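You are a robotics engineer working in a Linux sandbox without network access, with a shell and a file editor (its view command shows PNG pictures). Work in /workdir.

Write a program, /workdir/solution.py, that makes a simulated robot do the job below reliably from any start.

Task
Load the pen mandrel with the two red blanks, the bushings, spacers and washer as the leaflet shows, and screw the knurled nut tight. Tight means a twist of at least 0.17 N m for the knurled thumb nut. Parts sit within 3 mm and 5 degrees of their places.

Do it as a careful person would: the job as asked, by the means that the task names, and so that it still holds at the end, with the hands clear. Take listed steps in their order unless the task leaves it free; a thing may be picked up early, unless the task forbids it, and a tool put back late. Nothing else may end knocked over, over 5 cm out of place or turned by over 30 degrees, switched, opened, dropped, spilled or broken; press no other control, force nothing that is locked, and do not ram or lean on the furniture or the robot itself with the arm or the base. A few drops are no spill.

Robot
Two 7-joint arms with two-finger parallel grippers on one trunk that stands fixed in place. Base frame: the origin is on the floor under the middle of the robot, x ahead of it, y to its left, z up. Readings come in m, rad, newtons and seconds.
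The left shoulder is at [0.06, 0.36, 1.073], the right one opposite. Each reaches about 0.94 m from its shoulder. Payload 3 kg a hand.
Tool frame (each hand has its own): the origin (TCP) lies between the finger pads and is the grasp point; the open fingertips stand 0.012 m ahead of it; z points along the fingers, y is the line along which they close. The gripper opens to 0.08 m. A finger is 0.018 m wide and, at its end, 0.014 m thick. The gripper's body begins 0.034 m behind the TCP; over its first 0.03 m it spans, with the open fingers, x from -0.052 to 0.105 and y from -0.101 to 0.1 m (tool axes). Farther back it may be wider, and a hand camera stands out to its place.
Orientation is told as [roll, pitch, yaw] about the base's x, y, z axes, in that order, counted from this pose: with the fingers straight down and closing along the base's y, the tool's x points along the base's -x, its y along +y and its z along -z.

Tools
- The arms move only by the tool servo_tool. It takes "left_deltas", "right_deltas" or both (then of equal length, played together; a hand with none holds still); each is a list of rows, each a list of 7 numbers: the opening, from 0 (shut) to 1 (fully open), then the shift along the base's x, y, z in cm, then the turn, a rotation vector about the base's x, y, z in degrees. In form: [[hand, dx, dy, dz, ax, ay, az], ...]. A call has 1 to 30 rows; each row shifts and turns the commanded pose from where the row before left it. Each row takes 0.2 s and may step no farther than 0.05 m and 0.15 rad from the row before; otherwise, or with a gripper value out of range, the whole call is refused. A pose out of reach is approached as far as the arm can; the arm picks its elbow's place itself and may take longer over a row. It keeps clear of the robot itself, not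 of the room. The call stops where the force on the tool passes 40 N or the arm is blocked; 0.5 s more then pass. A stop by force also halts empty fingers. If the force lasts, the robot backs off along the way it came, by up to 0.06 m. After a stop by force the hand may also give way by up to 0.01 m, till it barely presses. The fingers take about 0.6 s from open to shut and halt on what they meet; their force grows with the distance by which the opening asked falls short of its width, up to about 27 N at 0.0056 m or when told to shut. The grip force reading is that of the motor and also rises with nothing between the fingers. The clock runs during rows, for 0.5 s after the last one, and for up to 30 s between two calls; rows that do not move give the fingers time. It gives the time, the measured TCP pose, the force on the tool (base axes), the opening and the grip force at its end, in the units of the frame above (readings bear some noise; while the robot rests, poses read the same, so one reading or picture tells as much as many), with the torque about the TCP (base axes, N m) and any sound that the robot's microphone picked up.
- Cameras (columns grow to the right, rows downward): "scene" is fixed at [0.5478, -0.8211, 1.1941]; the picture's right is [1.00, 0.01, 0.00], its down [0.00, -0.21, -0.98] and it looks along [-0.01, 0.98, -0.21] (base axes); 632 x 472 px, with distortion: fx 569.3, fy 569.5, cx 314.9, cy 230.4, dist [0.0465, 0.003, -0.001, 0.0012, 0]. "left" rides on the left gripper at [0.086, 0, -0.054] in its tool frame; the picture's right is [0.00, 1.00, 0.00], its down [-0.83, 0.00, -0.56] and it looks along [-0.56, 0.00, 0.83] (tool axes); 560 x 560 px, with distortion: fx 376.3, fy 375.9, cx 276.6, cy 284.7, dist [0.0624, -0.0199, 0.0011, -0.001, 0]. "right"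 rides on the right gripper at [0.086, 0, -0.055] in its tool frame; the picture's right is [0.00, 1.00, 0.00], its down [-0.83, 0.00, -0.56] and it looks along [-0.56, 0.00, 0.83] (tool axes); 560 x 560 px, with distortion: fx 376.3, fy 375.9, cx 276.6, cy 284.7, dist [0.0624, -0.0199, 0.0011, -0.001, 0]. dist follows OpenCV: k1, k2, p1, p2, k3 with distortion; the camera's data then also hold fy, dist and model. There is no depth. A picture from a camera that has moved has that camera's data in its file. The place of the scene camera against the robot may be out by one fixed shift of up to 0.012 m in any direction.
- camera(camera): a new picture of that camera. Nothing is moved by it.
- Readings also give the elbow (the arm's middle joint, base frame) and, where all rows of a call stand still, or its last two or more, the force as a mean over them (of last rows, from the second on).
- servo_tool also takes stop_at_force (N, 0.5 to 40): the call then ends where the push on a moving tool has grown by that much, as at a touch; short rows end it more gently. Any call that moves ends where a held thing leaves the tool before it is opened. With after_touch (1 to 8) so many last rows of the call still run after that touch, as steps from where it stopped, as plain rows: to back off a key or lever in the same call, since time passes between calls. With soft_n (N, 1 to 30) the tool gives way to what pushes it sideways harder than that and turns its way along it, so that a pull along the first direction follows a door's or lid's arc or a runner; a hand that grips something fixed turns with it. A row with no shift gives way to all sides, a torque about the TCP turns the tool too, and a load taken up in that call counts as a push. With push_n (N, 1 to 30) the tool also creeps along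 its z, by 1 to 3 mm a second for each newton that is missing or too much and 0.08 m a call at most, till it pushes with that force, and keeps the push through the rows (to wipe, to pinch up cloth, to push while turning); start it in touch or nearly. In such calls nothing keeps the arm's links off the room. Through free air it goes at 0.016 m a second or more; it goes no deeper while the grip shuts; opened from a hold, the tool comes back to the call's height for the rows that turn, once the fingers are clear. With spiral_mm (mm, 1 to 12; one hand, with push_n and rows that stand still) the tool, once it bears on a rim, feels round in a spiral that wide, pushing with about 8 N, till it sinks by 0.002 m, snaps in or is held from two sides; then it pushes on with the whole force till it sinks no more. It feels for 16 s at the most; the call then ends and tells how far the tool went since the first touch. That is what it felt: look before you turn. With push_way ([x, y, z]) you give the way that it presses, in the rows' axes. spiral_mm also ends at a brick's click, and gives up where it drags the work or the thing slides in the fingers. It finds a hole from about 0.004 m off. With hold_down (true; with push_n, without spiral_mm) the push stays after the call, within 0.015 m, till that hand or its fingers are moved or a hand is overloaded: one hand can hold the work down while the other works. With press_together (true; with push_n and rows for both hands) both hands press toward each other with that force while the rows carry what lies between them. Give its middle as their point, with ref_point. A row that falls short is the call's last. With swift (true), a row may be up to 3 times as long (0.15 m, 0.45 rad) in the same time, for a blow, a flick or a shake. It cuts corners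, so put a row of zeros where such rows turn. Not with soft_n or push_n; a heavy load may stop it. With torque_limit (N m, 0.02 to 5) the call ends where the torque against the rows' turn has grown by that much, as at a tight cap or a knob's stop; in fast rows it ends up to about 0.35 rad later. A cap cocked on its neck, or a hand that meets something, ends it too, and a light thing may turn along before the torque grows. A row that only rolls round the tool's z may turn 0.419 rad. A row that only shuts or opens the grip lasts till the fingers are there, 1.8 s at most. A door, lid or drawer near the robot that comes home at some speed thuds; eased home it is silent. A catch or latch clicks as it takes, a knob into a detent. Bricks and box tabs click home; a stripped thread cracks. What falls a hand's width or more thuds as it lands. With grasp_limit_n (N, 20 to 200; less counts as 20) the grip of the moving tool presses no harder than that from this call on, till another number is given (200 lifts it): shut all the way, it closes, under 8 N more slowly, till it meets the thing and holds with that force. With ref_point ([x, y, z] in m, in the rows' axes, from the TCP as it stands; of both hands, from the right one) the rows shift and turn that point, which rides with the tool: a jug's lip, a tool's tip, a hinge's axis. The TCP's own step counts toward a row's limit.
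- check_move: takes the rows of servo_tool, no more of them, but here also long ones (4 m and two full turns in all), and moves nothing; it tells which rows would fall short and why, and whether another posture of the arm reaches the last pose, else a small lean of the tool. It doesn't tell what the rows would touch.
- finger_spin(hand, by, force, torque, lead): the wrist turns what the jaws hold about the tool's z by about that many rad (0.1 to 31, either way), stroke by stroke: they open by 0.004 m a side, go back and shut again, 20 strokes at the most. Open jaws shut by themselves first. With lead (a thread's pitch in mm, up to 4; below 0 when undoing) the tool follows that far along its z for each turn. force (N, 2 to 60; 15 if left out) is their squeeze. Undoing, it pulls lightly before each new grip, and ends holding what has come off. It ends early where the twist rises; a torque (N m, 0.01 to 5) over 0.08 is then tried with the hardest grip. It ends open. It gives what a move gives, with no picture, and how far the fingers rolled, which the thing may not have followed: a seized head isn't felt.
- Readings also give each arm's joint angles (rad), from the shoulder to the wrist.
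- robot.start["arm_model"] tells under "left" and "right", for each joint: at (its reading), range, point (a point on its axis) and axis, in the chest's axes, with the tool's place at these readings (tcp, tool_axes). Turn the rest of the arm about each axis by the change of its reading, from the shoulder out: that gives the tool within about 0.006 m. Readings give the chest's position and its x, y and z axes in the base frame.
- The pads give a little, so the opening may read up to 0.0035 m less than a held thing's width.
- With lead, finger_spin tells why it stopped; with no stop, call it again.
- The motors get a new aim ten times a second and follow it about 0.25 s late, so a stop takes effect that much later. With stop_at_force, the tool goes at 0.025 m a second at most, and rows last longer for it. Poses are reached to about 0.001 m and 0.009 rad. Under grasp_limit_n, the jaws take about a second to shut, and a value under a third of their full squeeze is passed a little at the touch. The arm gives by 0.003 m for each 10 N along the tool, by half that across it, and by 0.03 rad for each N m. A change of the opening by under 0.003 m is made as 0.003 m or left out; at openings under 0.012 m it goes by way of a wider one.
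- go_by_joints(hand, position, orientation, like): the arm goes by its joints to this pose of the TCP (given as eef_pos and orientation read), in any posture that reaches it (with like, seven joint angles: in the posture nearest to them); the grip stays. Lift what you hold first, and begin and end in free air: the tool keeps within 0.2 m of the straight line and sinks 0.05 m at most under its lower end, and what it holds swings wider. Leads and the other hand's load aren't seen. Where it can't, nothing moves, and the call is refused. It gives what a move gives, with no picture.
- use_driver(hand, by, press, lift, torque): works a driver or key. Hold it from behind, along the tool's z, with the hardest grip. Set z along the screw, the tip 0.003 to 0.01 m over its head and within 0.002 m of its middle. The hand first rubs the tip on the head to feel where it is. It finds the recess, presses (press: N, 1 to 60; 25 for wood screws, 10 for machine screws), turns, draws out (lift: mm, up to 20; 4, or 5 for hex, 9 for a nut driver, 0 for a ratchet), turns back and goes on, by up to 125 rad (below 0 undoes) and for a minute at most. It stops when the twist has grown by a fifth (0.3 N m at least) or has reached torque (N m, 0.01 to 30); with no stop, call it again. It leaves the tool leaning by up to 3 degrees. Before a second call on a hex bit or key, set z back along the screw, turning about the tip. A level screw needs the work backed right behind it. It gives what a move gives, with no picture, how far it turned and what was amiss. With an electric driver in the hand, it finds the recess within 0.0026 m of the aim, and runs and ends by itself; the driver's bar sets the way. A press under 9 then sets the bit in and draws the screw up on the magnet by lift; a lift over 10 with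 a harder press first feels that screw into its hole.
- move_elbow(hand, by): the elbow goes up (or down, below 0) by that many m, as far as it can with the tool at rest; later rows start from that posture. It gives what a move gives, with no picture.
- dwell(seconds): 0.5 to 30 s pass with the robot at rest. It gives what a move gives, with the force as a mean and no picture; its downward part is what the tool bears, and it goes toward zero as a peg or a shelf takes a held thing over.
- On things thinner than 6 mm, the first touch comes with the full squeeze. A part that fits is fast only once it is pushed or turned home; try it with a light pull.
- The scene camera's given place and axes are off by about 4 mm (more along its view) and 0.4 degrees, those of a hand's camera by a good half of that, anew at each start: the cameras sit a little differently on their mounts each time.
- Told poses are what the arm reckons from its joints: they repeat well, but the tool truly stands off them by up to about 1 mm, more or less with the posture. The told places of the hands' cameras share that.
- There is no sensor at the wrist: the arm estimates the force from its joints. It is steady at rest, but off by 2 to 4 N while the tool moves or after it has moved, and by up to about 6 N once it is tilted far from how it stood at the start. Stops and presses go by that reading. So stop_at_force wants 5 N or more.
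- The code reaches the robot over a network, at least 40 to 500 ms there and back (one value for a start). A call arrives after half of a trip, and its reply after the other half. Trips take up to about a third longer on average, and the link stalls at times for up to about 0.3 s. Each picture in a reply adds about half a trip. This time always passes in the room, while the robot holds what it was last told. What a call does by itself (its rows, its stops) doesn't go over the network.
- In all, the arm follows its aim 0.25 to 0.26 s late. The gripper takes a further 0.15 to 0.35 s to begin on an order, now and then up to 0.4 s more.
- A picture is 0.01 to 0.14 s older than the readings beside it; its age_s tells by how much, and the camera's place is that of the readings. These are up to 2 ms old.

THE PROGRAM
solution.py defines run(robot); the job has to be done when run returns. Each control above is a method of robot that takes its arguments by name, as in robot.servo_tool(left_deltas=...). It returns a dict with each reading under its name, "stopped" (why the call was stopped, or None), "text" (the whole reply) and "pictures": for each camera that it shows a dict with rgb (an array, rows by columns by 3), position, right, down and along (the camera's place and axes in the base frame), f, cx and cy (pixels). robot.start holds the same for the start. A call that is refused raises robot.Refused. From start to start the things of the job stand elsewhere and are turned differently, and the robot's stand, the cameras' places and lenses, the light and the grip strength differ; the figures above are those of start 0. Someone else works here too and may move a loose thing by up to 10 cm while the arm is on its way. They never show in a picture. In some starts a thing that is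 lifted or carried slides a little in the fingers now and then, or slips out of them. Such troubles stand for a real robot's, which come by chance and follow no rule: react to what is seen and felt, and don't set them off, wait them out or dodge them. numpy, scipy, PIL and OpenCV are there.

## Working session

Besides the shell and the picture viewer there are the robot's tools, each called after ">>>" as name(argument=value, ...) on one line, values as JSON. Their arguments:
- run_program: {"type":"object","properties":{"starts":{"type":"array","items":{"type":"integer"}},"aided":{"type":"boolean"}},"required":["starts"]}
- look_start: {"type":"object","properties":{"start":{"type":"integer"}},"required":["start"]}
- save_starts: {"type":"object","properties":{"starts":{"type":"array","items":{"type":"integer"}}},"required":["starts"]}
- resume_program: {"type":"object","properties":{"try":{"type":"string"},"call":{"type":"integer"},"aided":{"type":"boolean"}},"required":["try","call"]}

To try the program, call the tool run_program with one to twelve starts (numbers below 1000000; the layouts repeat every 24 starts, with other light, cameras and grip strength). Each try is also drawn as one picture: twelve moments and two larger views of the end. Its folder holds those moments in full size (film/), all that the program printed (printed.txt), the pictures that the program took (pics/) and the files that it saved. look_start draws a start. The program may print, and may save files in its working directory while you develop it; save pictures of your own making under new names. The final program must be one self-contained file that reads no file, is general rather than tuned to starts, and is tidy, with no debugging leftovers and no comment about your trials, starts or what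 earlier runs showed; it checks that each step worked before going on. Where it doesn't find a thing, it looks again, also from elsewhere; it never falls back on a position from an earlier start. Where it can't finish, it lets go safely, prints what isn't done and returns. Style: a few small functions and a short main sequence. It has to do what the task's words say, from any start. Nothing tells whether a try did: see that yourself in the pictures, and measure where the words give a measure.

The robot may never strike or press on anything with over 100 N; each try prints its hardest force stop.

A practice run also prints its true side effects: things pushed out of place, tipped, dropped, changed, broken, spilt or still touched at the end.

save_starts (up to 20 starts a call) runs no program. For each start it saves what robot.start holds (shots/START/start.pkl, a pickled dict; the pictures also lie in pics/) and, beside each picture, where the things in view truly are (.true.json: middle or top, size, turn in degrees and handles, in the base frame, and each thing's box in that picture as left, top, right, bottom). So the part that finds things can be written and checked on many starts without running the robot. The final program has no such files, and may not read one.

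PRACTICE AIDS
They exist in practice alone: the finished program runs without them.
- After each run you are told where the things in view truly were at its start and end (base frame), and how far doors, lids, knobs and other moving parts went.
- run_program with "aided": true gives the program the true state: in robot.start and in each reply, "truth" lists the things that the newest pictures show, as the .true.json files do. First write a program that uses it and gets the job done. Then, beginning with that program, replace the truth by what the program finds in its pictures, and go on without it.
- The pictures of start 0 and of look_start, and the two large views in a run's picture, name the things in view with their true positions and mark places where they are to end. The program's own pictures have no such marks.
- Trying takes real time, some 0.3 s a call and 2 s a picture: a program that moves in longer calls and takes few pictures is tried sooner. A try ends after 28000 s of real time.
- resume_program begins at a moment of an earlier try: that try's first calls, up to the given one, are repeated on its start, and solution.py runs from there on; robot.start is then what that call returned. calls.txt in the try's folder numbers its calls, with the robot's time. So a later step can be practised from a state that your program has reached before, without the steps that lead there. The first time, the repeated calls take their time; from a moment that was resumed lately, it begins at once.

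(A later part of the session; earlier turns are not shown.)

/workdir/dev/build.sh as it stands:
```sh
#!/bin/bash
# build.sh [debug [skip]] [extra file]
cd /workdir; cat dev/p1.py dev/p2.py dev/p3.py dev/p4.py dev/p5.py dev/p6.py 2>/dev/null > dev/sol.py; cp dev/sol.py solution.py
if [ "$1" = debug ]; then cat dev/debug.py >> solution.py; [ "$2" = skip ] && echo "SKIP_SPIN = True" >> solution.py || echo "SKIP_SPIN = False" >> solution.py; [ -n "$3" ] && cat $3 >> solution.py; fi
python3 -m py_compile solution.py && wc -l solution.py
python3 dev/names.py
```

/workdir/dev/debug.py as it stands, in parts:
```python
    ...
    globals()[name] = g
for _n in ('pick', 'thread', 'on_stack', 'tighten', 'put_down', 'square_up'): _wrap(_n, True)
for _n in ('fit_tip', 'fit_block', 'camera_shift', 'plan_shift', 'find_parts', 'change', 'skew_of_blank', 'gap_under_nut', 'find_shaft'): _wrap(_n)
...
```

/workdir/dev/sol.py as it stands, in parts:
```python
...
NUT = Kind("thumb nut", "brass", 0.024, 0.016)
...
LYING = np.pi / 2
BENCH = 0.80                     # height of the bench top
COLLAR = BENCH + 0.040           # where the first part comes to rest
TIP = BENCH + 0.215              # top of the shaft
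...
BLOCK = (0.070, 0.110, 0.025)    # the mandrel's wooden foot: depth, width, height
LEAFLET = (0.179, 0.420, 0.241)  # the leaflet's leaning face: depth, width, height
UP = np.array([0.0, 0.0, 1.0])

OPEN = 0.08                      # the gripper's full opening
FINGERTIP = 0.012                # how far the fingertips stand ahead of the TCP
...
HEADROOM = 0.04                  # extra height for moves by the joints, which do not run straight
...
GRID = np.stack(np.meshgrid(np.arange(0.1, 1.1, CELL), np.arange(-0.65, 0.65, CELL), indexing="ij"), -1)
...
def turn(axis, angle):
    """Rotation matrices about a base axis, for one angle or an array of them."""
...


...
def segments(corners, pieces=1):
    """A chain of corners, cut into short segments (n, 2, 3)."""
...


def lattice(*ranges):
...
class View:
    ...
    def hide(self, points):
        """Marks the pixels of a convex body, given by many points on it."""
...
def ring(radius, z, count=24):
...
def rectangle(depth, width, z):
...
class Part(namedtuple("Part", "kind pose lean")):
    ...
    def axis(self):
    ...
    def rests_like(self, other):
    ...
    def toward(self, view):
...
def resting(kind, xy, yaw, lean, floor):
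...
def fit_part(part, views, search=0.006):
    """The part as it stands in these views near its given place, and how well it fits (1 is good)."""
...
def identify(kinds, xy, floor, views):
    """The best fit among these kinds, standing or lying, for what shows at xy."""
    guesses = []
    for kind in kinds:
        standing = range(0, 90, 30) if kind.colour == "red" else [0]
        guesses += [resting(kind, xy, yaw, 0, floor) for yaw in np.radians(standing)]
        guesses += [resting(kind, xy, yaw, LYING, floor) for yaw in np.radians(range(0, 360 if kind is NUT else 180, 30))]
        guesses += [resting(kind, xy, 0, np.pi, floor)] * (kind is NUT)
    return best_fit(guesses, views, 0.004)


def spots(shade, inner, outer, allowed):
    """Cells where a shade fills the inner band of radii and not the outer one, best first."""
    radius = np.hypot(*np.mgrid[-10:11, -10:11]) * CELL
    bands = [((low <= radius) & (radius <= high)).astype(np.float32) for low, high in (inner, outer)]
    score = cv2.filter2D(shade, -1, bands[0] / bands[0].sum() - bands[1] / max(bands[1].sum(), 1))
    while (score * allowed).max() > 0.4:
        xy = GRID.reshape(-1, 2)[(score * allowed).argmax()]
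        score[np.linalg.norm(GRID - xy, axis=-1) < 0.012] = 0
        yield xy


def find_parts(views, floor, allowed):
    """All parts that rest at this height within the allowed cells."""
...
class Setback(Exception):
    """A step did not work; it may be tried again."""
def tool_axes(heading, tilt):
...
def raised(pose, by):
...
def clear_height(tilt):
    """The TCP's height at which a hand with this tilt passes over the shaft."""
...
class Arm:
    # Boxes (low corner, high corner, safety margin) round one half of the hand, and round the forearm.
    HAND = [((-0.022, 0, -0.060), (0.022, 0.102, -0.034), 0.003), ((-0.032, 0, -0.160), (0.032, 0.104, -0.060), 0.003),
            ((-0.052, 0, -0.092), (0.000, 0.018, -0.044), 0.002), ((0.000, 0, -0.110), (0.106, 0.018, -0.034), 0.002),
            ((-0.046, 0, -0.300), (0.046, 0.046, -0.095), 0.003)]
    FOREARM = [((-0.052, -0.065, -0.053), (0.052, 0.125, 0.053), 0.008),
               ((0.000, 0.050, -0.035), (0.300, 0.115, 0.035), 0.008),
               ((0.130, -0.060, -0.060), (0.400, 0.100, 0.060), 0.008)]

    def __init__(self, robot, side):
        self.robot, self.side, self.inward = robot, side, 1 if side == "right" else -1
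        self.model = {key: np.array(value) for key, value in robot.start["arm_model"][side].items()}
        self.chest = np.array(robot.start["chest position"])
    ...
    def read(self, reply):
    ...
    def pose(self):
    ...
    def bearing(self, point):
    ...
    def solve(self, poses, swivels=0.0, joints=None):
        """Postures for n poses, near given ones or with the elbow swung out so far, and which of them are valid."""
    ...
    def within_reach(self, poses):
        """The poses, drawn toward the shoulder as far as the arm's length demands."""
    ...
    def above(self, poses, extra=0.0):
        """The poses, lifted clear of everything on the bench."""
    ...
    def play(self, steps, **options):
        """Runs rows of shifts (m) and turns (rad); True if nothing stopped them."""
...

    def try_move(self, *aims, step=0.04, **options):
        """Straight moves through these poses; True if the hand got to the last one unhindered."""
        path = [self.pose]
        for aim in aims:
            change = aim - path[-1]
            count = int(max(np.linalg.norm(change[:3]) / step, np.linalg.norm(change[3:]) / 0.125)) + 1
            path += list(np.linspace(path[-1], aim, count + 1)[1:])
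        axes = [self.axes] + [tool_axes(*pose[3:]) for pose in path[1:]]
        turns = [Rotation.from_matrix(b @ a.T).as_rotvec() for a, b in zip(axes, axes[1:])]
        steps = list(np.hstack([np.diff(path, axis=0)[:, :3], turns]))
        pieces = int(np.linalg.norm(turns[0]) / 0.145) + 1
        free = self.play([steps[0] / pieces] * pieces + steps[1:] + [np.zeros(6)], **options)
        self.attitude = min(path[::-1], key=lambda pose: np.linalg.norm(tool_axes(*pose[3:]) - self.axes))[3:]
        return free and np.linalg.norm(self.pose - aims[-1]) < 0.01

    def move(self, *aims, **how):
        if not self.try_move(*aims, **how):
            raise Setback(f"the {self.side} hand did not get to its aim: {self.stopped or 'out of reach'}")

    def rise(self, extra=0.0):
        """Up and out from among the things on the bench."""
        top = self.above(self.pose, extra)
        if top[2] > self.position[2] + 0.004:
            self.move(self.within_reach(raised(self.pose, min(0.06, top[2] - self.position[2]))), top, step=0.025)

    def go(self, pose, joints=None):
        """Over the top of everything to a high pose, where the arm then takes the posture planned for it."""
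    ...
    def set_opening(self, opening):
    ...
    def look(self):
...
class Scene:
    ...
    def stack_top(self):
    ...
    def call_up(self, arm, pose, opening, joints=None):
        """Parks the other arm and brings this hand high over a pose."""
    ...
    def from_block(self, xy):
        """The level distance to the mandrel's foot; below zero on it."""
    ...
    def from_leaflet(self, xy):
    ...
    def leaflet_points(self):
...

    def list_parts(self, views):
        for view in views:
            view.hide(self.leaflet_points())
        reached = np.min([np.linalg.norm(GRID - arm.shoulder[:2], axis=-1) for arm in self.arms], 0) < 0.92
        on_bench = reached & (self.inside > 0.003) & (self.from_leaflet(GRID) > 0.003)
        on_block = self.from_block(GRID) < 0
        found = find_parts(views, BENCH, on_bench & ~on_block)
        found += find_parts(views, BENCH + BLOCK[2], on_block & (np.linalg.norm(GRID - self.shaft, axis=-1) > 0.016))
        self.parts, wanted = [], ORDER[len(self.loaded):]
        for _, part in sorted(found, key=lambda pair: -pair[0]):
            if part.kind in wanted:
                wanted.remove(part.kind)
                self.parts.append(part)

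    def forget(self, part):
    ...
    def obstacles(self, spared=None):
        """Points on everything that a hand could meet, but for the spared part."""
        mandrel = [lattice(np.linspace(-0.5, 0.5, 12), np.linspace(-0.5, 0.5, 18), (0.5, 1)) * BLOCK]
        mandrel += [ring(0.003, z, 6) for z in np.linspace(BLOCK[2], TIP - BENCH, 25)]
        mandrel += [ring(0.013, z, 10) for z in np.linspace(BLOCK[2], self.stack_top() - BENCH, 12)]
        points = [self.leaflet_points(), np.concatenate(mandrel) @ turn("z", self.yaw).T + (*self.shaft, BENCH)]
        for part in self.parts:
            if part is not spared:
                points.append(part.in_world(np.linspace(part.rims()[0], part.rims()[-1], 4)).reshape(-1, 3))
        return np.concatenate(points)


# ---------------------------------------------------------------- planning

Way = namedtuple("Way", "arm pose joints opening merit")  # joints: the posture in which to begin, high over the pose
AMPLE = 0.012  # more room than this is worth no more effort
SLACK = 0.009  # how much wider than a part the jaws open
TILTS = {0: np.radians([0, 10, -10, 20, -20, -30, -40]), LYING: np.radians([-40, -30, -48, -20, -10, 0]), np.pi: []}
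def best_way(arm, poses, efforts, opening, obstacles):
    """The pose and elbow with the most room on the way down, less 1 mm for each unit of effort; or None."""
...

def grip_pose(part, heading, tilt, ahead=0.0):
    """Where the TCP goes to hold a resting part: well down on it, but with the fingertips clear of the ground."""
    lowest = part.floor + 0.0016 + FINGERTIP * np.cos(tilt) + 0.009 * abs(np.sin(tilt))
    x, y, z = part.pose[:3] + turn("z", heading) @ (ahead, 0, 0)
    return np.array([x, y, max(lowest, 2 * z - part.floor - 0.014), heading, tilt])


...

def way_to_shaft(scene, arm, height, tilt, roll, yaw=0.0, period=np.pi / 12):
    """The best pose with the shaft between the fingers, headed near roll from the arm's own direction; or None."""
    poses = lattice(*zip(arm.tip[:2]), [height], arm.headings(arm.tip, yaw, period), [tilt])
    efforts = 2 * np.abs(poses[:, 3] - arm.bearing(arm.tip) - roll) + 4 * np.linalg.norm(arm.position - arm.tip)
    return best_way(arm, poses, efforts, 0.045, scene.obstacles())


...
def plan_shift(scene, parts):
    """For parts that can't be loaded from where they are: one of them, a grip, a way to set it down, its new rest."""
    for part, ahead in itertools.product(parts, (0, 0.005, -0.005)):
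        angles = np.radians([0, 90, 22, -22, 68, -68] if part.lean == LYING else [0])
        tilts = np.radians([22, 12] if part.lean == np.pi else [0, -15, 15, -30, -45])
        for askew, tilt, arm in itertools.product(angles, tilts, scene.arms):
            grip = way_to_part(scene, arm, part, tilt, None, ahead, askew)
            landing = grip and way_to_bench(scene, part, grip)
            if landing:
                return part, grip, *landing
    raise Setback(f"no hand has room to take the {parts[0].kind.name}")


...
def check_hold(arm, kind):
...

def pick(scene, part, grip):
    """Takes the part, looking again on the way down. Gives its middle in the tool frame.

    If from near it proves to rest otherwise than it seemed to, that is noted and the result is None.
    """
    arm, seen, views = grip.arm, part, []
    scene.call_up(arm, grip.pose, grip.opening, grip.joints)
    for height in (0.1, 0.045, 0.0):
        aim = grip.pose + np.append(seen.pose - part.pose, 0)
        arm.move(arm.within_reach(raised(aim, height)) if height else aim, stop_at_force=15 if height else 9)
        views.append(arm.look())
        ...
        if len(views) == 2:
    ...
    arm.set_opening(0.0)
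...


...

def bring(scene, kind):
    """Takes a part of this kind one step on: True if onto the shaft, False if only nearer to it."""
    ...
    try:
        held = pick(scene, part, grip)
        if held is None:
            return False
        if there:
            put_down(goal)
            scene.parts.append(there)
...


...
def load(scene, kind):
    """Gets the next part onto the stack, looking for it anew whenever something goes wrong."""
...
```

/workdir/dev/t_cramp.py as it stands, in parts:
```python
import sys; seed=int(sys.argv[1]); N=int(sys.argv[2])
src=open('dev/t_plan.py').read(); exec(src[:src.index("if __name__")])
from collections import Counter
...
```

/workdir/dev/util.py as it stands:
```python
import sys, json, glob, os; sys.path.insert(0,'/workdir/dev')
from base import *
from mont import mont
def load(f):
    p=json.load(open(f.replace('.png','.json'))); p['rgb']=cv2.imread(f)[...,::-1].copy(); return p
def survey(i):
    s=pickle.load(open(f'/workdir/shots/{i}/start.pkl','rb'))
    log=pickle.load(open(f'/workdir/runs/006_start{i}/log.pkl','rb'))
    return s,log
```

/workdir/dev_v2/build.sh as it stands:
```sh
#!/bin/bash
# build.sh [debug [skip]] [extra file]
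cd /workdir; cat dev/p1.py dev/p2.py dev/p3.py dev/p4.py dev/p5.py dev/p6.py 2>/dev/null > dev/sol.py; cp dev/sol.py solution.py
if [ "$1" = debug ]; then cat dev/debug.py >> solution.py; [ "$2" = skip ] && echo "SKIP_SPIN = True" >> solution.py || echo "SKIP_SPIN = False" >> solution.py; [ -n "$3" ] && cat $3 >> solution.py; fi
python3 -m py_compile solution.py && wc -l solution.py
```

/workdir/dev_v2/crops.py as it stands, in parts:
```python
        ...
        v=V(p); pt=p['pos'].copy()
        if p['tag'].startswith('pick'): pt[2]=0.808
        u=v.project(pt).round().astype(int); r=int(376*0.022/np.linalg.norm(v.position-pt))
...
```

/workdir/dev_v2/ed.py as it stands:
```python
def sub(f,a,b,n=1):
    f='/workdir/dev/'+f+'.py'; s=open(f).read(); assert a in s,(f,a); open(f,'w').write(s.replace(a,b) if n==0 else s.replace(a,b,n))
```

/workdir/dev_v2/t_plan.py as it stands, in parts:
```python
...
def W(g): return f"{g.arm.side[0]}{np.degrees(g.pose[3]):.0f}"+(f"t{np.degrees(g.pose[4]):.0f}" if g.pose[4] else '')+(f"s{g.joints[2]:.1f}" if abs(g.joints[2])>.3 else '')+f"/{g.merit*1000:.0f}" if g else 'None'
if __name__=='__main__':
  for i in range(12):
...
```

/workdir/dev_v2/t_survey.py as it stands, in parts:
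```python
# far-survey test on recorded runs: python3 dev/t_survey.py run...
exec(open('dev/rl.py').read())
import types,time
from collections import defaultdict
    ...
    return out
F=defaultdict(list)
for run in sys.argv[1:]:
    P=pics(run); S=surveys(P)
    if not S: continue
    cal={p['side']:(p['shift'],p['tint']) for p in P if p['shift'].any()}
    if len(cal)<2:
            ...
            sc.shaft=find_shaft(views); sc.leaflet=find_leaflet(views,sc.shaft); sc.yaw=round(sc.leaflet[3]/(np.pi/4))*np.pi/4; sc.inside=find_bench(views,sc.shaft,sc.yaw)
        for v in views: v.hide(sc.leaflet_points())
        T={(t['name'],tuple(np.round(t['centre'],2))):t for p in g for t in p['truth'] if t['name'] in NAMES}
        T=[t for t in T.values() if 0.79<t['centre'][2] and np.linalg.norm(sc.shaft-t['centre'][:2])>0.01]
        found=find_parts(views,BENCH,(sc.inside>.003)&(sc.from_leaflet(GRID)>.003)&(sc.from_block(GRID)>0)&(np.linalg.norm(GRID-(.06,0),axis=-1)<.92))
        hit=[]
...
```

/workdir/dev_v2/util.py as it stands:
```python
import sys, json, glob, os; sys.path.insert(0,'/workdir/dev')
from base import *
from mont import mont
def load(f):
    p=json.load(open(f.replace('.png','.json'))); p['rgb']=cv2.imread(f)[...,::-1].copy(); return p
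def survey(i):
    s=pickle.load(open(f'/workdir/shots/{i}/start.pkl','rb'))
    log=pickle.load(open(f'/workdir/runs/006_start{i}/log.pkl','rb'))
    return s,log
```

```bash
cd /workdir && awk -F'[][ ]' '$2>=222 && $2<=300' runs/018_start30/dbg.txt | cut -c1-200 | head -40; grep -h -B1 "TRUE held" runs/018_*/dbg.txt runs/015_*/dbg.txt | python3 -c "
import sys,re,numpy as np,collections
D=collections.defaultdict(list); L=sys.stdin.read().split('\n')
for a,b in zip(L,L[1:]):
    if '> thread' in a and 'TRUE held' in b:
        h=np.array(re.findall(r'\[([^\]]*)\]\)',a)[0].split(),float)*1000; t=np.array(re.findall(r'\[([^\]]*)\] tilt',b)[0].split(),float)
        D[re.findall(r'> ([a-z ]+) \[',a)[-1]].append([*(t-h),float(b.split('tilt')[1].split()[0])%180])
for k,v in D.items(): v=np.array(v); print(k,len(v),v.mean(0).round(1),v.std(0).round(1),v.min(0).round(1),v.max(0).round(1))
"
```

```text
[222 443.4]   pick = [-0.0001  0.      0.0071]
[222 443.4] > thread (<right h60 t0 s0.0 m11.7> black spacer [-0.0001  0.      0.0071])
[224 446.6]    TRUE held black spacer [-0.4 -1.   7.4] tilt 0 w 0.0123
[224 446.6]    move right True [0.6359 0.0002 1.0434] err [-0.5  0.1  0.3] [-0.6, -1.6, -0.4] 
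[225 448.5]    move right True [ 0.6368 -0.0004  1.0328] err [ 0.4 -0.5 -0.3] [-1.1, -2.8, -1.2] 
[226 450.9]    move right False [0.6361 0.0009 1.0272] err [-0.3  0.8  8.1] [-1.0, -2.4, -1.4] row 8 (right hand): the force on the tool changed by as much as 
[227 452.3]    move right True [0.6381 0.0018 1.0339] err [0.7 0.  0.8] [-2.1, -1.6, -1.8] 
[228 454.7]    move right False [0.6369 0.0015 1.0283] err [-0.5 -0.3  9.2] [-1.4, -1.4, -1.3] row 8 (right hand): the force on the tool changed by as much as 
[229 456.1]    move right True [ 0.6364 -0.0018  1.033 ] err [ 1.  -0.1 -0.1] [-0.6, -1.4, -1.5] 
[230 458.4]    move right True [ 0.6354 -0.0004  1.0193] err [-0.   1.3  0.2] [-0.6, 2.0, -0.5] 
[231 460.6]    move right True [ 0.6355 -0.0001  0.9961] err [ 0.1  0.3 -0. ] [0.3, 0.6, -0.9] 
[232 462.0]   thread = None
[232 462.0] > on_stack (black spacer)
[240 473.9]   change = 1.787
[240 473.9]   on_stack = True
[240 473.9] > pick (<white washer [ 0.7387 -0.1899  0.8045] 0.0 lean 0> <right h10 t0 s0.0 m10.7>)
[246 489.8]   fit_part = (<white washer [ 0.7387 -0.1898  0.8045] 0.0 lean 0> 1.306)
[248 493.4]   fit_part = (<white washer [ 0.7381 -0.1895  0.8045] 0.0 lean 0> 1.234)
[248 493.4]   identify = (<white washer [ 0.7385 -0.1896  0.8045] 0.0 lean 0> 1.254)
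[250 497.0]   fit_part = (<white washer [ 0.7382 -0.1897  0.8045] 0.0 lean 0> 1.143)
[252 500.6]   pick = [ 0.0001 -0.      0.0089]
[252 500.6] > thread (<right h30 t0 s0.0 m11.9> white washer [ 0.0001 -0.      0.0089])
[254 504.0]    TRUE held thick white washer [-0.9 -0.6  9.4] tilt 0 w 0.0162
[254 504.0]    move right True [0.6369 0.0001 1.0424] err [ 0.3 -0.1  0. ] [-1.3, -1.6, -0.6] 
[255 505.9]    move right True [0.6367 0.     1.032 ] err [ 0.1 -0.2 -0.4] [-1.6, -1.8, -1.2] 
[256 508.3]    move right True [0.6364 0.0005 1.027 ] err [-0.2  0.3  8.6] [-5.3, -2.7, 10.2] 
[257 509.7]    move right True [0.6367 0.0007 1.0268] err [-1.7 -0.5 -5.6] [-8.5, -5.2, 1.8] 
[258 511.6]    move right True [0.6386 0.0018 1.0243] err [0.2 0.6 5.9] [-9.8, -4.6, 10.9] 
[259 513.4]    move right True [0.64   0.0028 1.0181] err [1.4 1.  8.7] [-8.7, -2.0, 25.7] 
[260 515.5]    heard thud
[260 515.5]   thread = None
[260 515.5] > on_stack (white washer)
[261 517.3]    move right False [0.6398 0.0011 1.0755] err [ -1.1  -2.3 -16.5] [0.3, 0.2, -1.7] 
[261 517.3] SETBACK in on_stack the right hand did not get to its aim: out of reach
[261 517.3] > on_stack (white washer)
[269 526.9]   change = 0.203
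[269 526.9]   on_stack = False
[293 564.5]   find_parts = ((1.377 <thumb nut [ 0.6489 -0.1261  0.808 ] 0.0 lean 0>) (0.652 <white washer [0.6595 0.0535 0.8085] 173.2 lean 90>))
[293 564.5]   find_parts = ()
[293 564.5] SETBACK in plan_shift no hand has room to take the white washer
black spacer 32 [ 0.2 -0.1  0.2  0.1] [0.9 0.6 0.5 0.3] [-2.2 -1.8 -0.8  0. ] [3.1 1.  1.2 1. ]
steel bushing 32 [-0.2  0.2  0.4  0.4] [0.7 0.5 1.3 0.6] [-1.6 -1.  -0.5  0. ] [2.  1.2 7.  3. ]
long blank 16 [ 0.2 -0.  -0.1  0.1] [0.7 0.6 0.3 0.3] [-1.  -0.9 -0.5  0. ] [1.7 1.3 0.3 1. ]
brass bushing 16 [-0.2 -0.   0.5 11.4] [ 0.8  0.5  2.  43.3] [-1.6 -1.  -0.7  0. ] [  1.1   0.6   8.2 179. ]
short blank 16 [ 0.2 -0.1  0.1  0.4] [1.2 0.4 0.4 0.5] [-3.5 -1.2 -0.6  0. ] [2.  0.6 0.8 1. ]
white washer 16 [ 0.4  0.3 -0.   0.1] [0.6 0.5 0.4 0.2] [-1.  -0.6 -0.7  0. ] [1.2 1.1 0.6 1. ]
thumb nut 14 [ 0.5  0.1 -0.   0.4] [1.  0.3 0.3 0.5] [-1.2 -0.5 -0.9  0. ] [2.1 0.7 0.4 1. ]
```

```bash
cd /workdir && grep -B1 -A4 "TRUE held" runs/018_*/dbg.txt runs/015_*/dbg.txt | grep -B1 -A4 -E "TRUE held (steel|brass).* 1[4-9]\.[0-9 ]\]" | cut -c6-170; cat > /tmp/a.py <<'EOF'
src=open('dev/t_plan.py').read(); exec(src[:src.index("if __name__")])
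np.set_printoptions(precision=2,suppress=True,linewidth=150)
s=pickle.load(open('shots/11/start.pkl','rb')); a=Arm(types.SimpleNamespace(start=s),'right'); print(a.model['range'].T)
for h0,h1,sw in ((30,165,-.7),(-40,140,-.7),(50,230,0.7)):
    p0=np.array([.612,.141,1.1,np.radians(h0),.38]); p1=np.array([.612,.15,1.092,np.radians(h1),-.86])
    q=a.solve(p0[None])[0]
    for k,p in enumerate(np.linspace(p0,p1,22)):
        q,ok=a.solve(p[None],joints=q)
        if k%5==1: print(k,q[0],ok)
    low=p1.copy(); low[2]=.815
    for sw in (0,.7,-.7):
        q,ok=a.solve(low[None],sw); q0=q
        for z in np.linspace(.815,1.092,6): low2=p1.copy(); low2[2]=z; q,ok=a.solve(low2[None],joints=q)
        print('  plan',q0[0],q[0],ok)
EOF
python3 /tmp/a.py; sed -n 572,582p runs/018_start35/calls.txt
```

```text
018_start28/dbg.txt-[189 396.9] > thread (<right h30 t0 s-0.0 m11.9> brass bushing [-0.0009 -0.      0.0075])
018_start28/dbg.txt:[191 399.9]    TRUE held brass bushing [-2.1 -0.4 15.7] tilt 1 w 0.0134
018_start28/dbg.txt-[191 399.9]    move right True [0.671  0.0354 1.0427] err [-0.2  0.4  0.2] [0.6, -0.1, 0.2] 
018_start28/dbg.txt-[192 401.8]    move right True [0.6708 0.0352 1.0339] err [-0.4  0.2  1.4] [-1.6, -0.8, 4.5] 
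018_start28/dbg.txt-[193 404.4]    move right True [0.6707 0.0348 1.0163] err [-0.5 -0.2 -2.2] [-1.6, -0.6, 1.3] 
018_start28/dbg.txt-[194 406.6]    move right True [0.6711 0.0349 0.994 ] err [0.4 0.1 1. ] [0.5, 0.0, 2.2] 

015_start9/dbg.txt-[134 242.1] > thread (<left h-30 t0 s0.0 m10.7> steel bushing [ 0.0003 -0.      0.0072])
015_start9/dbg.txt:[136 245.9]    TRUE held steel bushing [ 0.9 -0.2 14.2] tilt 3 w 0.0111
015_start9/dbg.txt-[136 245.9]    move left True [0.5308 0.0348 1.0422] err [-0.1 -0.4 -0. ] [0.6, -0.4, -1.6] 
015_start9/dbg.txt-[137 247.5]    move left True [0.5307 0.0355 1.0326] err [-0.2  0.3  0.4] [1.0, -0.4, -2.2] 
015_start9/dbg.txt-[138 249.8]    move left True [0.5307 0.0352 1.0178] err [-0.2 -0.  -0.4] [0.9, 0.2, -0.9] 
015_start9/dbg.txt-[139 252.0]    move left True [0.531  0.0355 0.9936] err [0.3 0.3 0.6] [-0.3, -0.1, -0.6] 
[[-2.86 -1.73 -2.86  0.1  -2.86 -0.58 -3.65]
 [ 2.86  1.73  2.86  3.04  2.86  3.12  2.08]]
1 [ 0.74  0.44  0.01  1.49 -0.05  0.9   0.13] [ True]
6 [ 0.68  0.68  0.1   1.01 -0.05  1.43 -0.43] [ True]
11 [ 0.86  1.02 -0.2   0.41 -0.06  1.85 -1.03] [False]
16 [ 0.91  1.3  -0.43 -0.02 -0.16  1.9  -1.59] [False]
21 [ 0.74  1.67 -0.55 -0.65 -0.23  1.71 -2.04] [False]
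  plan [ 1.26  0.98 -0.54  1.53 -0.78  0.54 -1.22] [ 1.29  0.52 -0.52  1.55 -0.71  0.85 -1.6 ] [ True]
  plan [ 0.89  0.9  -0.04  1.49 -1.25  0.77 -1.06] [ 0.84  0.48  0.06  1.52 -1.    1.   -1.48] [ True]
  plan [ 1.54  1.18 -0.88  1.58 -0.14  0.41 -1.59] [ 1.66  0.73 -1.04  1.58 -0.22  0.73 -1.85] [ True]
1 [ 0.85  0.62 -0.05  1.15 -0.29  1.32  1.42] [ True]
6 [ 0.66  0.69  0.14  1.   -0.11  1.43  0.58] [ True]
11 [ 0.76  0.95 -0.    0.52 -0.05  1.9  -0.2 ] [False]
16 [ 1.02  1.02 -0.47  0.52 -0.06  1.94 -1.03] [False]
21 [ 1.44  0.87 -0.85  1.15 -0.26  1.29 -1.56] [ True]
  plan [ 1.13  1.09 -0.34  1.18 -0.65  1.08 -1.12] [ 1.16  0.74 -0.36  1.13 -0.63  1.38 -1.41] [ True]
  plan [ 0.85  1.07  0.11  1.15 -1.05  1.24 -1.  ] [ 0.85  0.72  0.16  1.1  -0.96  1.51 -1.31] [ True]
  plan [ 1.4   1.24 -0.77  1.21 -0.15  0.98 -1.32] [ 1.46  0.89 -0.9   1.15 -0.22  1.28 -1.58] [ True]
1 [ 0.68  0.44  0.06  1.47  0.09  0.92 -0.34] [ True]
6 [ 0.66  0.7   0.14  0.98 -0.07  1.45 -1.  ] [ True]
11 [ 0.72  0.67  0.15  1.06 -0.36  1.4  -1.63] [ True]
16 [ 0.64  0.42  0.19  1.59 -0.61  0.77 -2.11] [ True]
21 [ 0.17  0.43  0.58  1.87 -0.46  0.06 -2.97] [ True]
  plan [ 0.47  0.95  0.32  1.79  0.04 -0.41 -3.51] [ 0.46  0.37  0.33  1.89  0.13  0.04 -3.43] [ True]
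  plan [ 0.58  0.93  0.13  1.78 -0.23 -0.41 -3.15] [ 0.27  0.41  0.49  1.89 -0.26  0.04 -3.12] [ True]
  plan [ 0.39  0.98  0.47  1.77  0.25 -0.42 -3.8 ] [ 0.63  0.36  0.17  1.88  0.42  0.06 -3.66] [False]
572 1206.4 s camera
573 1208.2 s servo_tool
574 1209.8 s servo_tool
575 1212.8 s servo_tool
576 1215.6 s servo_tool
577 1217.2 s servo_tool
578 1220.2 s servo_tool
579 1223.4 s servo_tool
580 1226.6 s servo_tool
581 1229.2 s servo_tool
582 1230.8 s servo_tool
```

```bash
cd /workdir
python3 - <<'EOF'
import sys; sys.path.insert(0,'dev')
from ed import sub
s=open('dev/p4.py').read(); a=s.index('    def try_move'); b=s.index('    def move(')
s=s[:a]+'''    def try_move(self, *aims, step=0.04, **guard):
        """Straight moves through these poses, as far as the arm reaches; True if nothing hindered them."""
        path = [self.pose]
        for aim in aims:
            change = aim - path[-1]
            count = int(max(np.linalg.norm(change[:3]) / step, np.linalg.norm(change[3:]) / 0.125)) + 1
            path += list(np.linspace(path[-1], aim, count + 1)[1:])
        path = [self.pose, *self.within_reach(np.array(path[1:]))]
        axes = [self.axes] + [tool_axes(*pose[3:]) for pose in path[1:]]
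        steps = []
        for shift, before, after in zip(np.diff(path, axis=0)[:, :3], axes, axes[1:]):
            twist = Rotation.from_matrix(after @ before.T).as_rotvec()
            pieces = int(max(np.linalg.norm(shift) / 0.048, np.linalg.norm(twist) / 0.145)) + 1
            steps += [np.append(shift, twist) / pieces] * pieces
        free = self.play(steps + [np.zeros(6)], **guard)
        if np.linalg.norm(axes[-1] - self.axes) > 0.05:
            path = [min(path[::-1], key=lambda pose: np.linalg.norm(tool_axes(*pose[3:]) - self.axes))]
            free = False
        self.attitude, short = path[-1][3:], path[-1][:3] - self.position
        if free and guard and np.linalg.norm(short) > 0.003:  # held up short of a stop: leave off pressing
            self.play([np.append(-short, np.zeros(3))])
        return free and np.linalg.norm(short) < 0.008

'''+s[b:]
open('dev/p4.py','w').write(s)
sub('p4','''            ((-0.046, 0, -0.300), (0.046, 0.046, -0.095), 0.003)]''','''            ((-0.046, 0, -0.300), (0.046, 0.023, -0.095), 0.003), ((-0.040, 0, -0.300), (0.040, 0.046, -0.095), 0.001)]''')
sub('p4','''            self.move(self.within_reach(raised(self.pose, min(0.06, top[2] - self.position[2]))), top, step=0.025)''','''            self.move(raised(self.pose, min(0.1, top[2] - self.position[2])), top, step=0.025)''')
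sub('p5','''        mandrel = [lattice(np.linspace(-0.5, 0.5, 12), np.linspace(-0.5, 0.5, 18), (0.5, 1)) * BLOCK]
        mandrel += [ring(0.003, z, 6) for z in np.linspace(BLOCK[2], TIP - BENCH, 25)]
        mandrel += [ring(0.013, z, 10) for z in np.linspace(BLOCK[2], self.stack_top() - BENCH, 12)]
        points = [self.leaflet_points(), np.concatenate(mandrel) @ turn("z", self.yaw).T + (*self.shaft, BENCH)]
''','''        points = [self.leaflet_points(), self.block_points(), self.stack_points()]
''')
sub('p5','''    def list_parts(self, views):
        for view in views:
            view.hide(self.leaflet_points())
        reached = np.min([np.linalg.norm(GRID - arm.shoulder[:2], axis=-1) for arm in self.arms], 0) < 0.92
        on_bench = reached & (self.inside > 0.003) & (self.from_leaflet(GRID) > 0.003)
        on_block = self.from_block(GRID) < 0
        found = find_parts(views, BENCH, on_bench & ~on_block)
        found += find_parts(views, BENCH + BLOCK[2], on_block & (np.linalg.norm(GRID - self.shaft, axis=-1) > 0.016))
''','''    def block_points(self):
        block = lattice(np.linspace(-0.5, 0.5, 12), np.linspace(-0.5, 0.5, 18), (0.5, 1)) * BLOCK
        return block @ turn("z", self.yaw).T + (*self.shaft, BENCH)

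    def stack_points(self):
        rings = [ring(0.003, z, 6) for z in np.linspace(COLLAR, TIP, 25)]
        rings += [segments(rectangle(0.022, 0.022, z), 2)[:, 0] for z in np.linspace(COLLAR, self.stack_top(), 16)]
        return np.concatenate(rings) @ turn("z", self.yaw).T + (*self.shaft, 0)

    def list_parts(self, views):
        """Finds the parts that are still to be loaded, on the mandrel's foot and on the bench round it."""
        out = np.linalg.norm(GRID - self.shaft, axis=-1)
        on_block, on_bench = self.from_block(GRID) < 0, (self.inside > 0.003) & (self.from_leaflet(GRID) > 0.001)
        for view, points in itertools.product(views, (self.leaflet_points(), self.stack_points())):
            view.hide(points)
        found = find_parts(views, BENCH + BLOCK[2], on_block & (out > 0.016))
        for view in views:
            view.hide(self.block_points())
        found += find_parts(views, BENCH, on_bench & ~on_block & (out < WORKPLACE))
''')
sub('p1','''UP = np.array''','''WORKPLACE = 0.43                 # the hands stay this near the shaft; farther out stand other things
UP = np.array''')
sub('p5','''        return np.concatenate(points)

''','''        return np.concatenate(points)

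    def in_sight(self, part, view):
        offsets = self.obstacles(part) - part.pose[:3]
        between = offsets[offsets @ part.toward(view) > 0.005]
        return (np.linalg.norm(np.cross(between, part.toward(view)), axis=1) > 0.005).all()

''')
s=open('dev/p5.py').read(); a=s.index('def grip_pose'); b=s.index('def way_to_shaft')
s=s[:a]+'''def grip_pose(part, heading, tilt, offset=(0, 0)):
    """Where the TCP goes to hold a resting part: well down on it, but with the fingertips clear of the ground."""
    lowest = part.floor + 0.0016 + FINGERTIP * np.cos(tilt) + 0.009 * abs(np.sin(tilt))
    x, y, z = part.pose[:3] + turn("z", heading) @ (*offset, 0)
    return np.array([x, y, max(lowest, 2 * z - part.floor - 0.014), heading, tilt])


def way_to_part(scene, arm, part, tilt, period=None, offset=(0, 0), askew=0.0):
    """The best grip with this tilt, or None. Grips like those that have failed here count as much effort.

    Where room is short, offset (ahead, aside) moves the hand off the part's middle and askew turns it off its axis.
    """
    period = period or (np.pi if part.lean == LYING else np.pi / 2 if part.kind.colour == "red" else np.radians(10))
    headings = arm.headings(part.pose, part.pose[3] + askew, period)
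    span = part.kind.width * abs(np.cos(askew)) + part.kind.length * abs(np.sin(askew)) + 2 * abs(offset[1])
    if not len(headings) or span + SLACK > OPEN:
        return None
    poses = np.array([grip_pose(part, heading, tilt, offset) for heading in headings])
    efforts = np.abs(headings - arm.bearing(part.pose)) + 4 * np.linalg.norm(arm.position - part.pose[:3])
    efforts += 30 * max(0, part.pose[1] * arm.inward - 0.15)
    efforts += sum(8 * np.exp(-np.linalg.norm((poses - way.pose) * (60, 60, 0, 1, 1), axis=1))
                   for way in scene.failed_grips if way.arm is arm)
    return best_way(arm, poses, efforts, span + SLACK, scene.obstacles(part))


'''+s[b:]
a=s.index('    for part, ahead in itertools'); b=s.index('            landing = grip and')
s=s[:a]+'''    for aside, ahead, part in itertools.product((0, 0.024, -0.024), (0, -0.005, 0.005, -0.009, 0.009), parts):
        angles = np.radians([0, 90, 22, -22, 68, -68, 45, -45] if part.lean == LYING else [0])
        tilts = np.radians([22, 12, 0] if part.lean == np.pi else [0, -10, 10, -25, 20, -40])
        for askew, tilt, arm in itertools.product(angles, tilts, scene.arms):
            grip = way_to_part(scene, arm, part, tilt, None, (ahead, aside), askew)
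'''+s[b:]
open('dev/p5.py','w').write(s)
s=open('dev/p6.py').read(); a=s.index('def pick'); b=s.index('def bring')
s=s[:a]+'''def approach(scene, part, grip):
    """Lowers the open fingers round the part, looking again on the way. Gives the part as seen from near.

    If it proves to rest otherwise than it seemed to, the hand stays above it.
    """
    arm, seen, views = grip.arm, part, []
    scene.call_up(arm, grip.pose, grip.opening, grip.joints)
    for height in (0.1, 0.045, 0.0):
        arm.move(raised(grip.pose + np.append(seen.pose - part.pose, 0), height), stop_at_force=15 if height else 9)
        view = arm.look()
        if scene.in_sight(part, view):
            views.append(view)
            seen, fit = fit_part(seen, [view] if height else views, 0.006 if height else 0.002)
            if height:
                other, other_fit = identify([part.kind], seen.pose[:2], part.floor, views)
                if other_fit > max(fit, 0.6) and not other.rests_like(part):
                    return other
            if fit < 0.4 or np.linalg.norm(seen.pose[:2] - part.pose[:2]) > 0.009:
                raise Setback(f"the {part.kind.name} is no longer where it was")
    return seen


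def pick(part, grip):
    """Closes the fingers on the part between them and lifts it. Gives its middle in the tool frame."""
    arm = grip.arm
    held = (part.pose[:3] - arm.position) @ arm.axes * (1, 0, 1)
    arm.set_opening(0.0)
    if not min(part.kind.width, part.kind.length) - 0.002 < arm.width < grip.opening - SLACK + 0.002:
        arm.set_opening(grip.opening)
        raise Setback(f"the fingers did not close squarely on the {part.kind.name}")
    arm.move(raised(arm.pose, 0.06), step=0.02)
    check_hold(arm, part.kind)
    return held


def put_down(way):
    arm = way.arm
    arm.go(arm.above(way.pose, HEADROOM), way.joints)
    arm.move(raised(way.pose, 0.1), raised(way.pose, 0.07), step=0.02)
    arm.move(raised(way.pose, 0.015), stop_at_force=12)
    arm.try_move(way.pose, step=0.002, stop_at_force=8)
    arm.set_opening(way.opening)


def thread(scene, goal, kind, held):
    """Brings the held part over the shaft's tip, lowers it until the shaft is well inside it, and lets go."""
    arm, attitude = goal.arm, goal.pose[3:]
    touch = np.append(arm.tip + kind.length / 2 * UP - tool_axes(*attitude) @ held, attitude)
    passing = max(touch[2] + 0.022, clear_height(attitude[1]), clear_height(arm.attitude[1]))
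    arm.move(raised(arm.pose, passing - arm.position[2]), raised(touch, passing - touch[2]), raised(touch, 0.014))
    for ahead, aside in [(0, 0), (-1, 0), (1, 0), (-2, 0), (2, 0), (0, 1), (0, -1), (-3, 0), (3, 0)]:
        aim = touch + np.append(turn("z", attitude[0]) @ (ahead, aside, 0) * 0.0015, (0, 0))
        arm.try_move(raised(aim, arm.position[2] - touch[2]), raised(aim, -0.008 if kind is NUT else -0.01),
                     step=0.002, stop_at_force=10)
        check_hold(arm, kind)
        if touch[2] - arm.position[2] > (0.004 if kind is NUT else 0.006):
            if kind is not NUT:
                lowest = max(TIP - 0.022, touch[2] - TIP + scene.stack_top() + 0.002)
                arm.try_move(raised(arm.pose, lowest - arm.position[2]), step=0.004, stop_at_force=20)
            return arm.set_opening(kind.width + SLACK)
        arm.move(raised(arm.pose, 0.007), step=0.004)
    raise Setback(f"the {kind.name} did not go onto the shaft")


'''+s[b:]
open('dev/p6.py','w').write(s)
sub('p6','''        held = pick(scene, part, grip)
        if held is None:
            return False
        if there:
''','''        seen = approach(scene, part, grip)
        scene.forget(part)
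        if not seen.rests_like(part):
            scene.parts.append(seen)
            return False
        held = pick(seen, grip)
        if there:
''')
sub('debug',"('pick', 'thread',","('approach', 'pick', 'thread',")
sub('crops',"startswith('pick')","startswith(('pick','approach'))")
EOF
dev/build.sh debug noskip; sed -n 445p dev/sol.py
(timeout 570 python3 dev/t_cramp.py 1 45 > tmp/o1.txt 2>&1 &); timeout 570 python3 dev/t_cramp.py 2 45; cat tmp/o1.txt
```

```text
1231 solution.py
LONG [445]
        guesses += [resting(kind, xy, yaw, LYING, floor) for yaw in np.radians(range(0, 360 if kind is NUT else 180, 30))]
FAIL 5 black spacer block [-0.045 -0.037] 34 66
FAIL 3 short blank block [ 0.006 -0.072] 17 22
FAIL 1 short blank block [ 0.055 -0.033] 49 25
FAIL 5 brass bushing free [ 0.044 -0.047] 158 59
FAIL 9 steel bushing leaflet [ 0.079 -0.042] 69 61
FAIL 2 steel bushing block [ 0.046 -0.02 ] 109 58
[(('block', 'FAIL'), 4), (('block', 'shift'), 11), (('free', 'FAIL'), 1), (('free', 'direct'), 10), (('free', 'shift'), 4), (('leaflet', 'FAIL'), 1), (('leaflet', 'direct'), 2), (('leaflet', 'shift'), 12)]
FAIL 11 steel bushing leaflet [ 0.049 -0.091] 6 32
FAIL 7 brass bushing block [ 0.047 -0.043] 30 65
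FAIL 11 steel bushing leaflet [0.055 0.014] 5 45
FAIL 5 short blank block [ 0.033 -0.067] 1 26
FAIL 3 white washer leaflet [ 0.056 -0.032] 87 30
FAIL 8 brass bushing leaflet [ 0.054 -0.099] 166 52
FAIL 4 steel bushing leaflet [0.057 0.003] 57 52
FAIL 11 thumb nut leaflet [ 0.047 -0.003] 133 17
FAIL 4 thumb nut block [ 0.048 -0.025] 112 21
[(('block', 'FAIL'), 3), (('block', 'direct'), 1), (('block', 'shift'), 11), (('free', 'direct'), 11), (('free', 'shift'), 4), (('leaflet', 'FAIL'), 6), (('leaflet', 'direct'), 1), (('leaflet', 'shift'), 8)]
```

```bash
cd /workdir && python3 - <<'EOF'
import sys; sys.path.insert(0,'dev')
from ed import sub
s=open('dev/p6.py').read(); a=s.index('    arm, seen, views = grip.arm, part, []'); b=s.index('def pick')
s=s[:a]+'''    arm, seen, fit, views = grip.arm, part, 1, []
    scene.call_up(arm, grip.pose, grip.opening, grip.joints)
    for height in (0.1, 0.045, 0.0):
        arm.move(raised(grip.pose + np.append(seen.pose - part.pose, 0), height), stop_at_force=15 if height else 9)
        view = arm.look()
        if scene.in_sight(part, view):
            views.append(view)
            seen, fit = fit_part(seen, [view] if height else views, 0.006 if height else 0.002)
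        if views and 0 < height < 0.1:
            other, other_fit = identify([part.kind], seen.pose[:2], part.floor, views)
            if other_fit > 0.6 and not other.rests_like(part):
                return other
        if fit < 0.4 or np.linalg.norm(seen.pose[:2] - part.pose[:2]) > 0.009:
            raise Setback(f"the {part.kind.name} is no longer where it was")
    return seen


'''+s[b:]
open('dev/p6.py','w').write(s)
sub('p3','''        guesses += [resting(kind, xy, yaw, 0, floor) for yaw in np.radians(standing)]
        guesses += [resting(kind, xy, yaw, LYING, floor) for yaw in np.radians(range(0, 360 if kind is NUT else 180, 30))]
''','''        lying = range(0, 360 if kind is NUT else 180, 30)
        guesses += [resting(kind, xy, yaw, 0, floor) for yaw in np.radians(standing)]
        guesses += [resting(kind, xy, yaw, LYING, floor) for yaw in np.radians(lying)]
''')
sub('p3','while (score * allowed).max() > 0.4:','while (score * allowed).max() > 0.3:')
sub('t_survey',"        for v in views: v.hide(sc.leaflet_points())\n","")
s=open('dev/t_survey.py').read(); a=s.index('        found=find_parts('); b=s.index('        hit=[]')
s=s[:a]+'''        found=[]; t0=time.time(); sc.list_parts(views); print(run,n,len(found),len(T),round(time.time()-t0),'s')
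'''+s[b:]
s=s.replace("F=defaultdict(list)\n","F=defaultdict(list)\n_fp=find_parts\ndef find_parts(*a):\n    r=_fp(*a); found.extend(r); return r\n").replace("S[:3]","S[:int(os.environ.get('N',3))]").replace("import types,time","import types,time,os")
open('dev/t_survey.py','w').write(s)
EOF
dev/build.sh debug noskip
(N=1 python3 dev/t_survey.py 018_start{24,25,26,27,28,29,31,32,33,34,35} 015_start{4,5,9,10} > tmp/o1.txt 2>&1 &); N=10 python3 dev/t_survey.py 018_start30 | grep -v "thumb nut\|^("; sleep 120; cat tmp/o1.txt
```

```text
1232 solution.py
018_start30 0 10 9 16 s
018_start30 1 2 2 3 s
018_start30 2 2 2 5 s
018_start30 3 2 2 5 s
018_start30 4 2 2 4 s
018_start30 5 2 2 4 s
018_start30 6 2 2 5 s
018_start30 7 2 2 4 s
018_start30 8 2 2 4 s
018_start30 9 2 2 5 s
```

```bash
cd /workdir && sleep 100; cat tmp/o1.txt | cut -c1-110; grep -n "^\[26[0-9]\|^\[52[5-9]" runs/018_start35/dbg.txt | grep "^.*\[52" | cut -c1-100
```

```text
018_start24 0 10 9 15 s
018_start25 0 10 9 15 s
018_start25 0 FALSE steel bushing [ 0.73  -0.244  0.806 -0.7  ] 1.6 0.57 knurled thumb nut 66
018_start26 0 9 9 17 s
018_start27 0 11 9 21 s
018_start27 0 FALSE steel bushing [ 0.641 -0.287  0.806  2.014] 1.6 0.55 knurled thumb nut 118
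018_start28 0 11 9 15 s
018_start28 0 FALSE steel bushing [ 0.867 -0.315  0.806  2.398] 1.6 0.57 black spacer 215
018_start28 0 FALSE steel bushing [ 0.867 -0.315  0.806  2.413] 1.6 0.57 black spacer 215
018_start29 0 9 9 15 s
018_start31 0 10 9 15 s
018_start32 0 12 9 23 s
018_start33 0 10 9 13 s
018_start34 0 9 9 16 s
018_start35 0 11 9 17 s
018_start35 0 FALSE steel bushing [ 0.902 -0.277  0.806  2.437] 1.6 0.65 black spacer 184
018_start35 0 FALSE steel bushing [ 0.902 -0.277  0.806  2.437] 1.6 0.65 black spacer 184
015_start4 0 11 9 16 s
015_start4 0 FALSE steel bushing [ 0.868 -0.314  0.806  2.655] 1.6 0.59 black spacer 214
015_start5 0 10 9 20 s
015_start9 0 13 9 21 s
015_start9 0 FALSE steel bushing [ 0.729 -0.314  0.806 -0.895] 1.6 0.56 black spacer 94
015_start10 0 11 9 20 s
('black spacer', False) 30 [0.77 0.07] [1.06 1.35] [1.2  3.07]
('brass bushing', False) 15 [1.03 0.27] [1.2  1.23] [1.39 2.56]
('long blank', False) 26 [0.77 0.51] [1.06 1.43] [1.24 3.18]
('short blank', False) 18 [0.75 0.23] [1.01 1.26] [1.2  2.59]
('steel bushing', False) 30 [0.61 0.44] [1.06 1.45] [1.22 2.38]
('thumb nut', False) 15 [1.06 0.13] [1.2 1.3] [1.37 2.98]
('white washer', False) 15 [0.94 0.6 ] [1.09 1.64] [1.23 3.16]
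236:[525 1111.3]    heard thud
237:[526 1111.3]    move left False [0.6149 0.119  1.0511] err [-91.9  47.9   8.3] [-1.6, -1.3, -0.1
238:[526 1111.3] SETBACK in thread the left hand did not get to its aim: stopped in row 7 (left hand
239:[527 1113.1] > on_stack (thumb nut)
```

>>> resume_program(try="018_start35", call=540, aided=true)

```text
start 35: the program ran to its end; ended at 1916 s after 421 calls; force stops 0; side effects: none; picture: runs/019_start35/film.png
truly, at the start (base frame, m): black spacer middle [0.839, -0.105, 0.807], turned 87.0 degrees; steel bushing middle [0.786, -0.033, 0.806], turned 140.0 degrees; long drilled blank middle [0.553, 0.224, 0.826], turned 55.0 degrees; brass bushing middle [0.545, 0.152, 0.806], turned -47.0 degrees; short drilled blank middle [0.532, 0.259, 0.819], turned -46.0 degrees; steel bushing middle [0.605, 0.295, 0.806], turned 100.0 degrees; black spacer middle [0.755, -0.062, 0.807], turned 141.0 degrees; thick white washer middle [0.718, -0.026, 0.804], turned -22.0 degrees; knurled thumb nut middle [0.577, 0.123, 0.808], turned 11.0 degrees
truly, at the end (base frame, m): black spacer middle [0.707, 0.071, 0.987], turned 72.0 degrees; steel bushing middle [0.707, 0.071, 0.86], turned 99.0 degrees; long drilled blank middle [0.707, 0.071, 0.892], turned 45.0 degrees; brass bushing middle [0.707, 0.071, 0.924], turned -40.0 degrees; short drilled blank middle [0.707, 0.071, 0.949], turned -45.0 degrees; steel bushing middle [0.707, 0.071, 0.974], turned 79.0 degrees; black spacer middle [0.707, 0.071, 0.847], turned 143.0 degrees; thick white washer middle [0.707, 0.071, 0.998], turned -14.0 degrees; knurled thumb nut middle [0.611, 0.141, 0.808], turned 101.0 degrees
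truly, parts that move: start button slides from 0 (shut) to 4 (open) mm: -0 at the start, -0 to -0 on the way, -0 at the end; direction switch turns from 0 (shut) to 80 (open) degrees: 0 at the start, 0 to 0 on the way, 0 at the end; stop button slides from 0 (shut) to 4 (open) mm: -0 at the start, -0 to -0 on the way, -0 at the end; speed dial turns from 0 (shut) to 270 (open) degrees: 60 at the start, 60 to 60 on the way, 60 at the end
Trying again: no black spacer is to be seen
Trying again: no black spacer is to be seen
Trying again: no black spacer is to be seen
Trying again: no black spacer is to be seen
Trying again: no black spacer is to be seen
Trying again: no black spacer is to be seen
Trying again: no black spacer is to be seen
Trying again: no black spacer is to be seen
Trying again: no black spacer is to be seen
Trying again: no black spacer is to be seen
Not done: the black spacer is not on the mandrel
```

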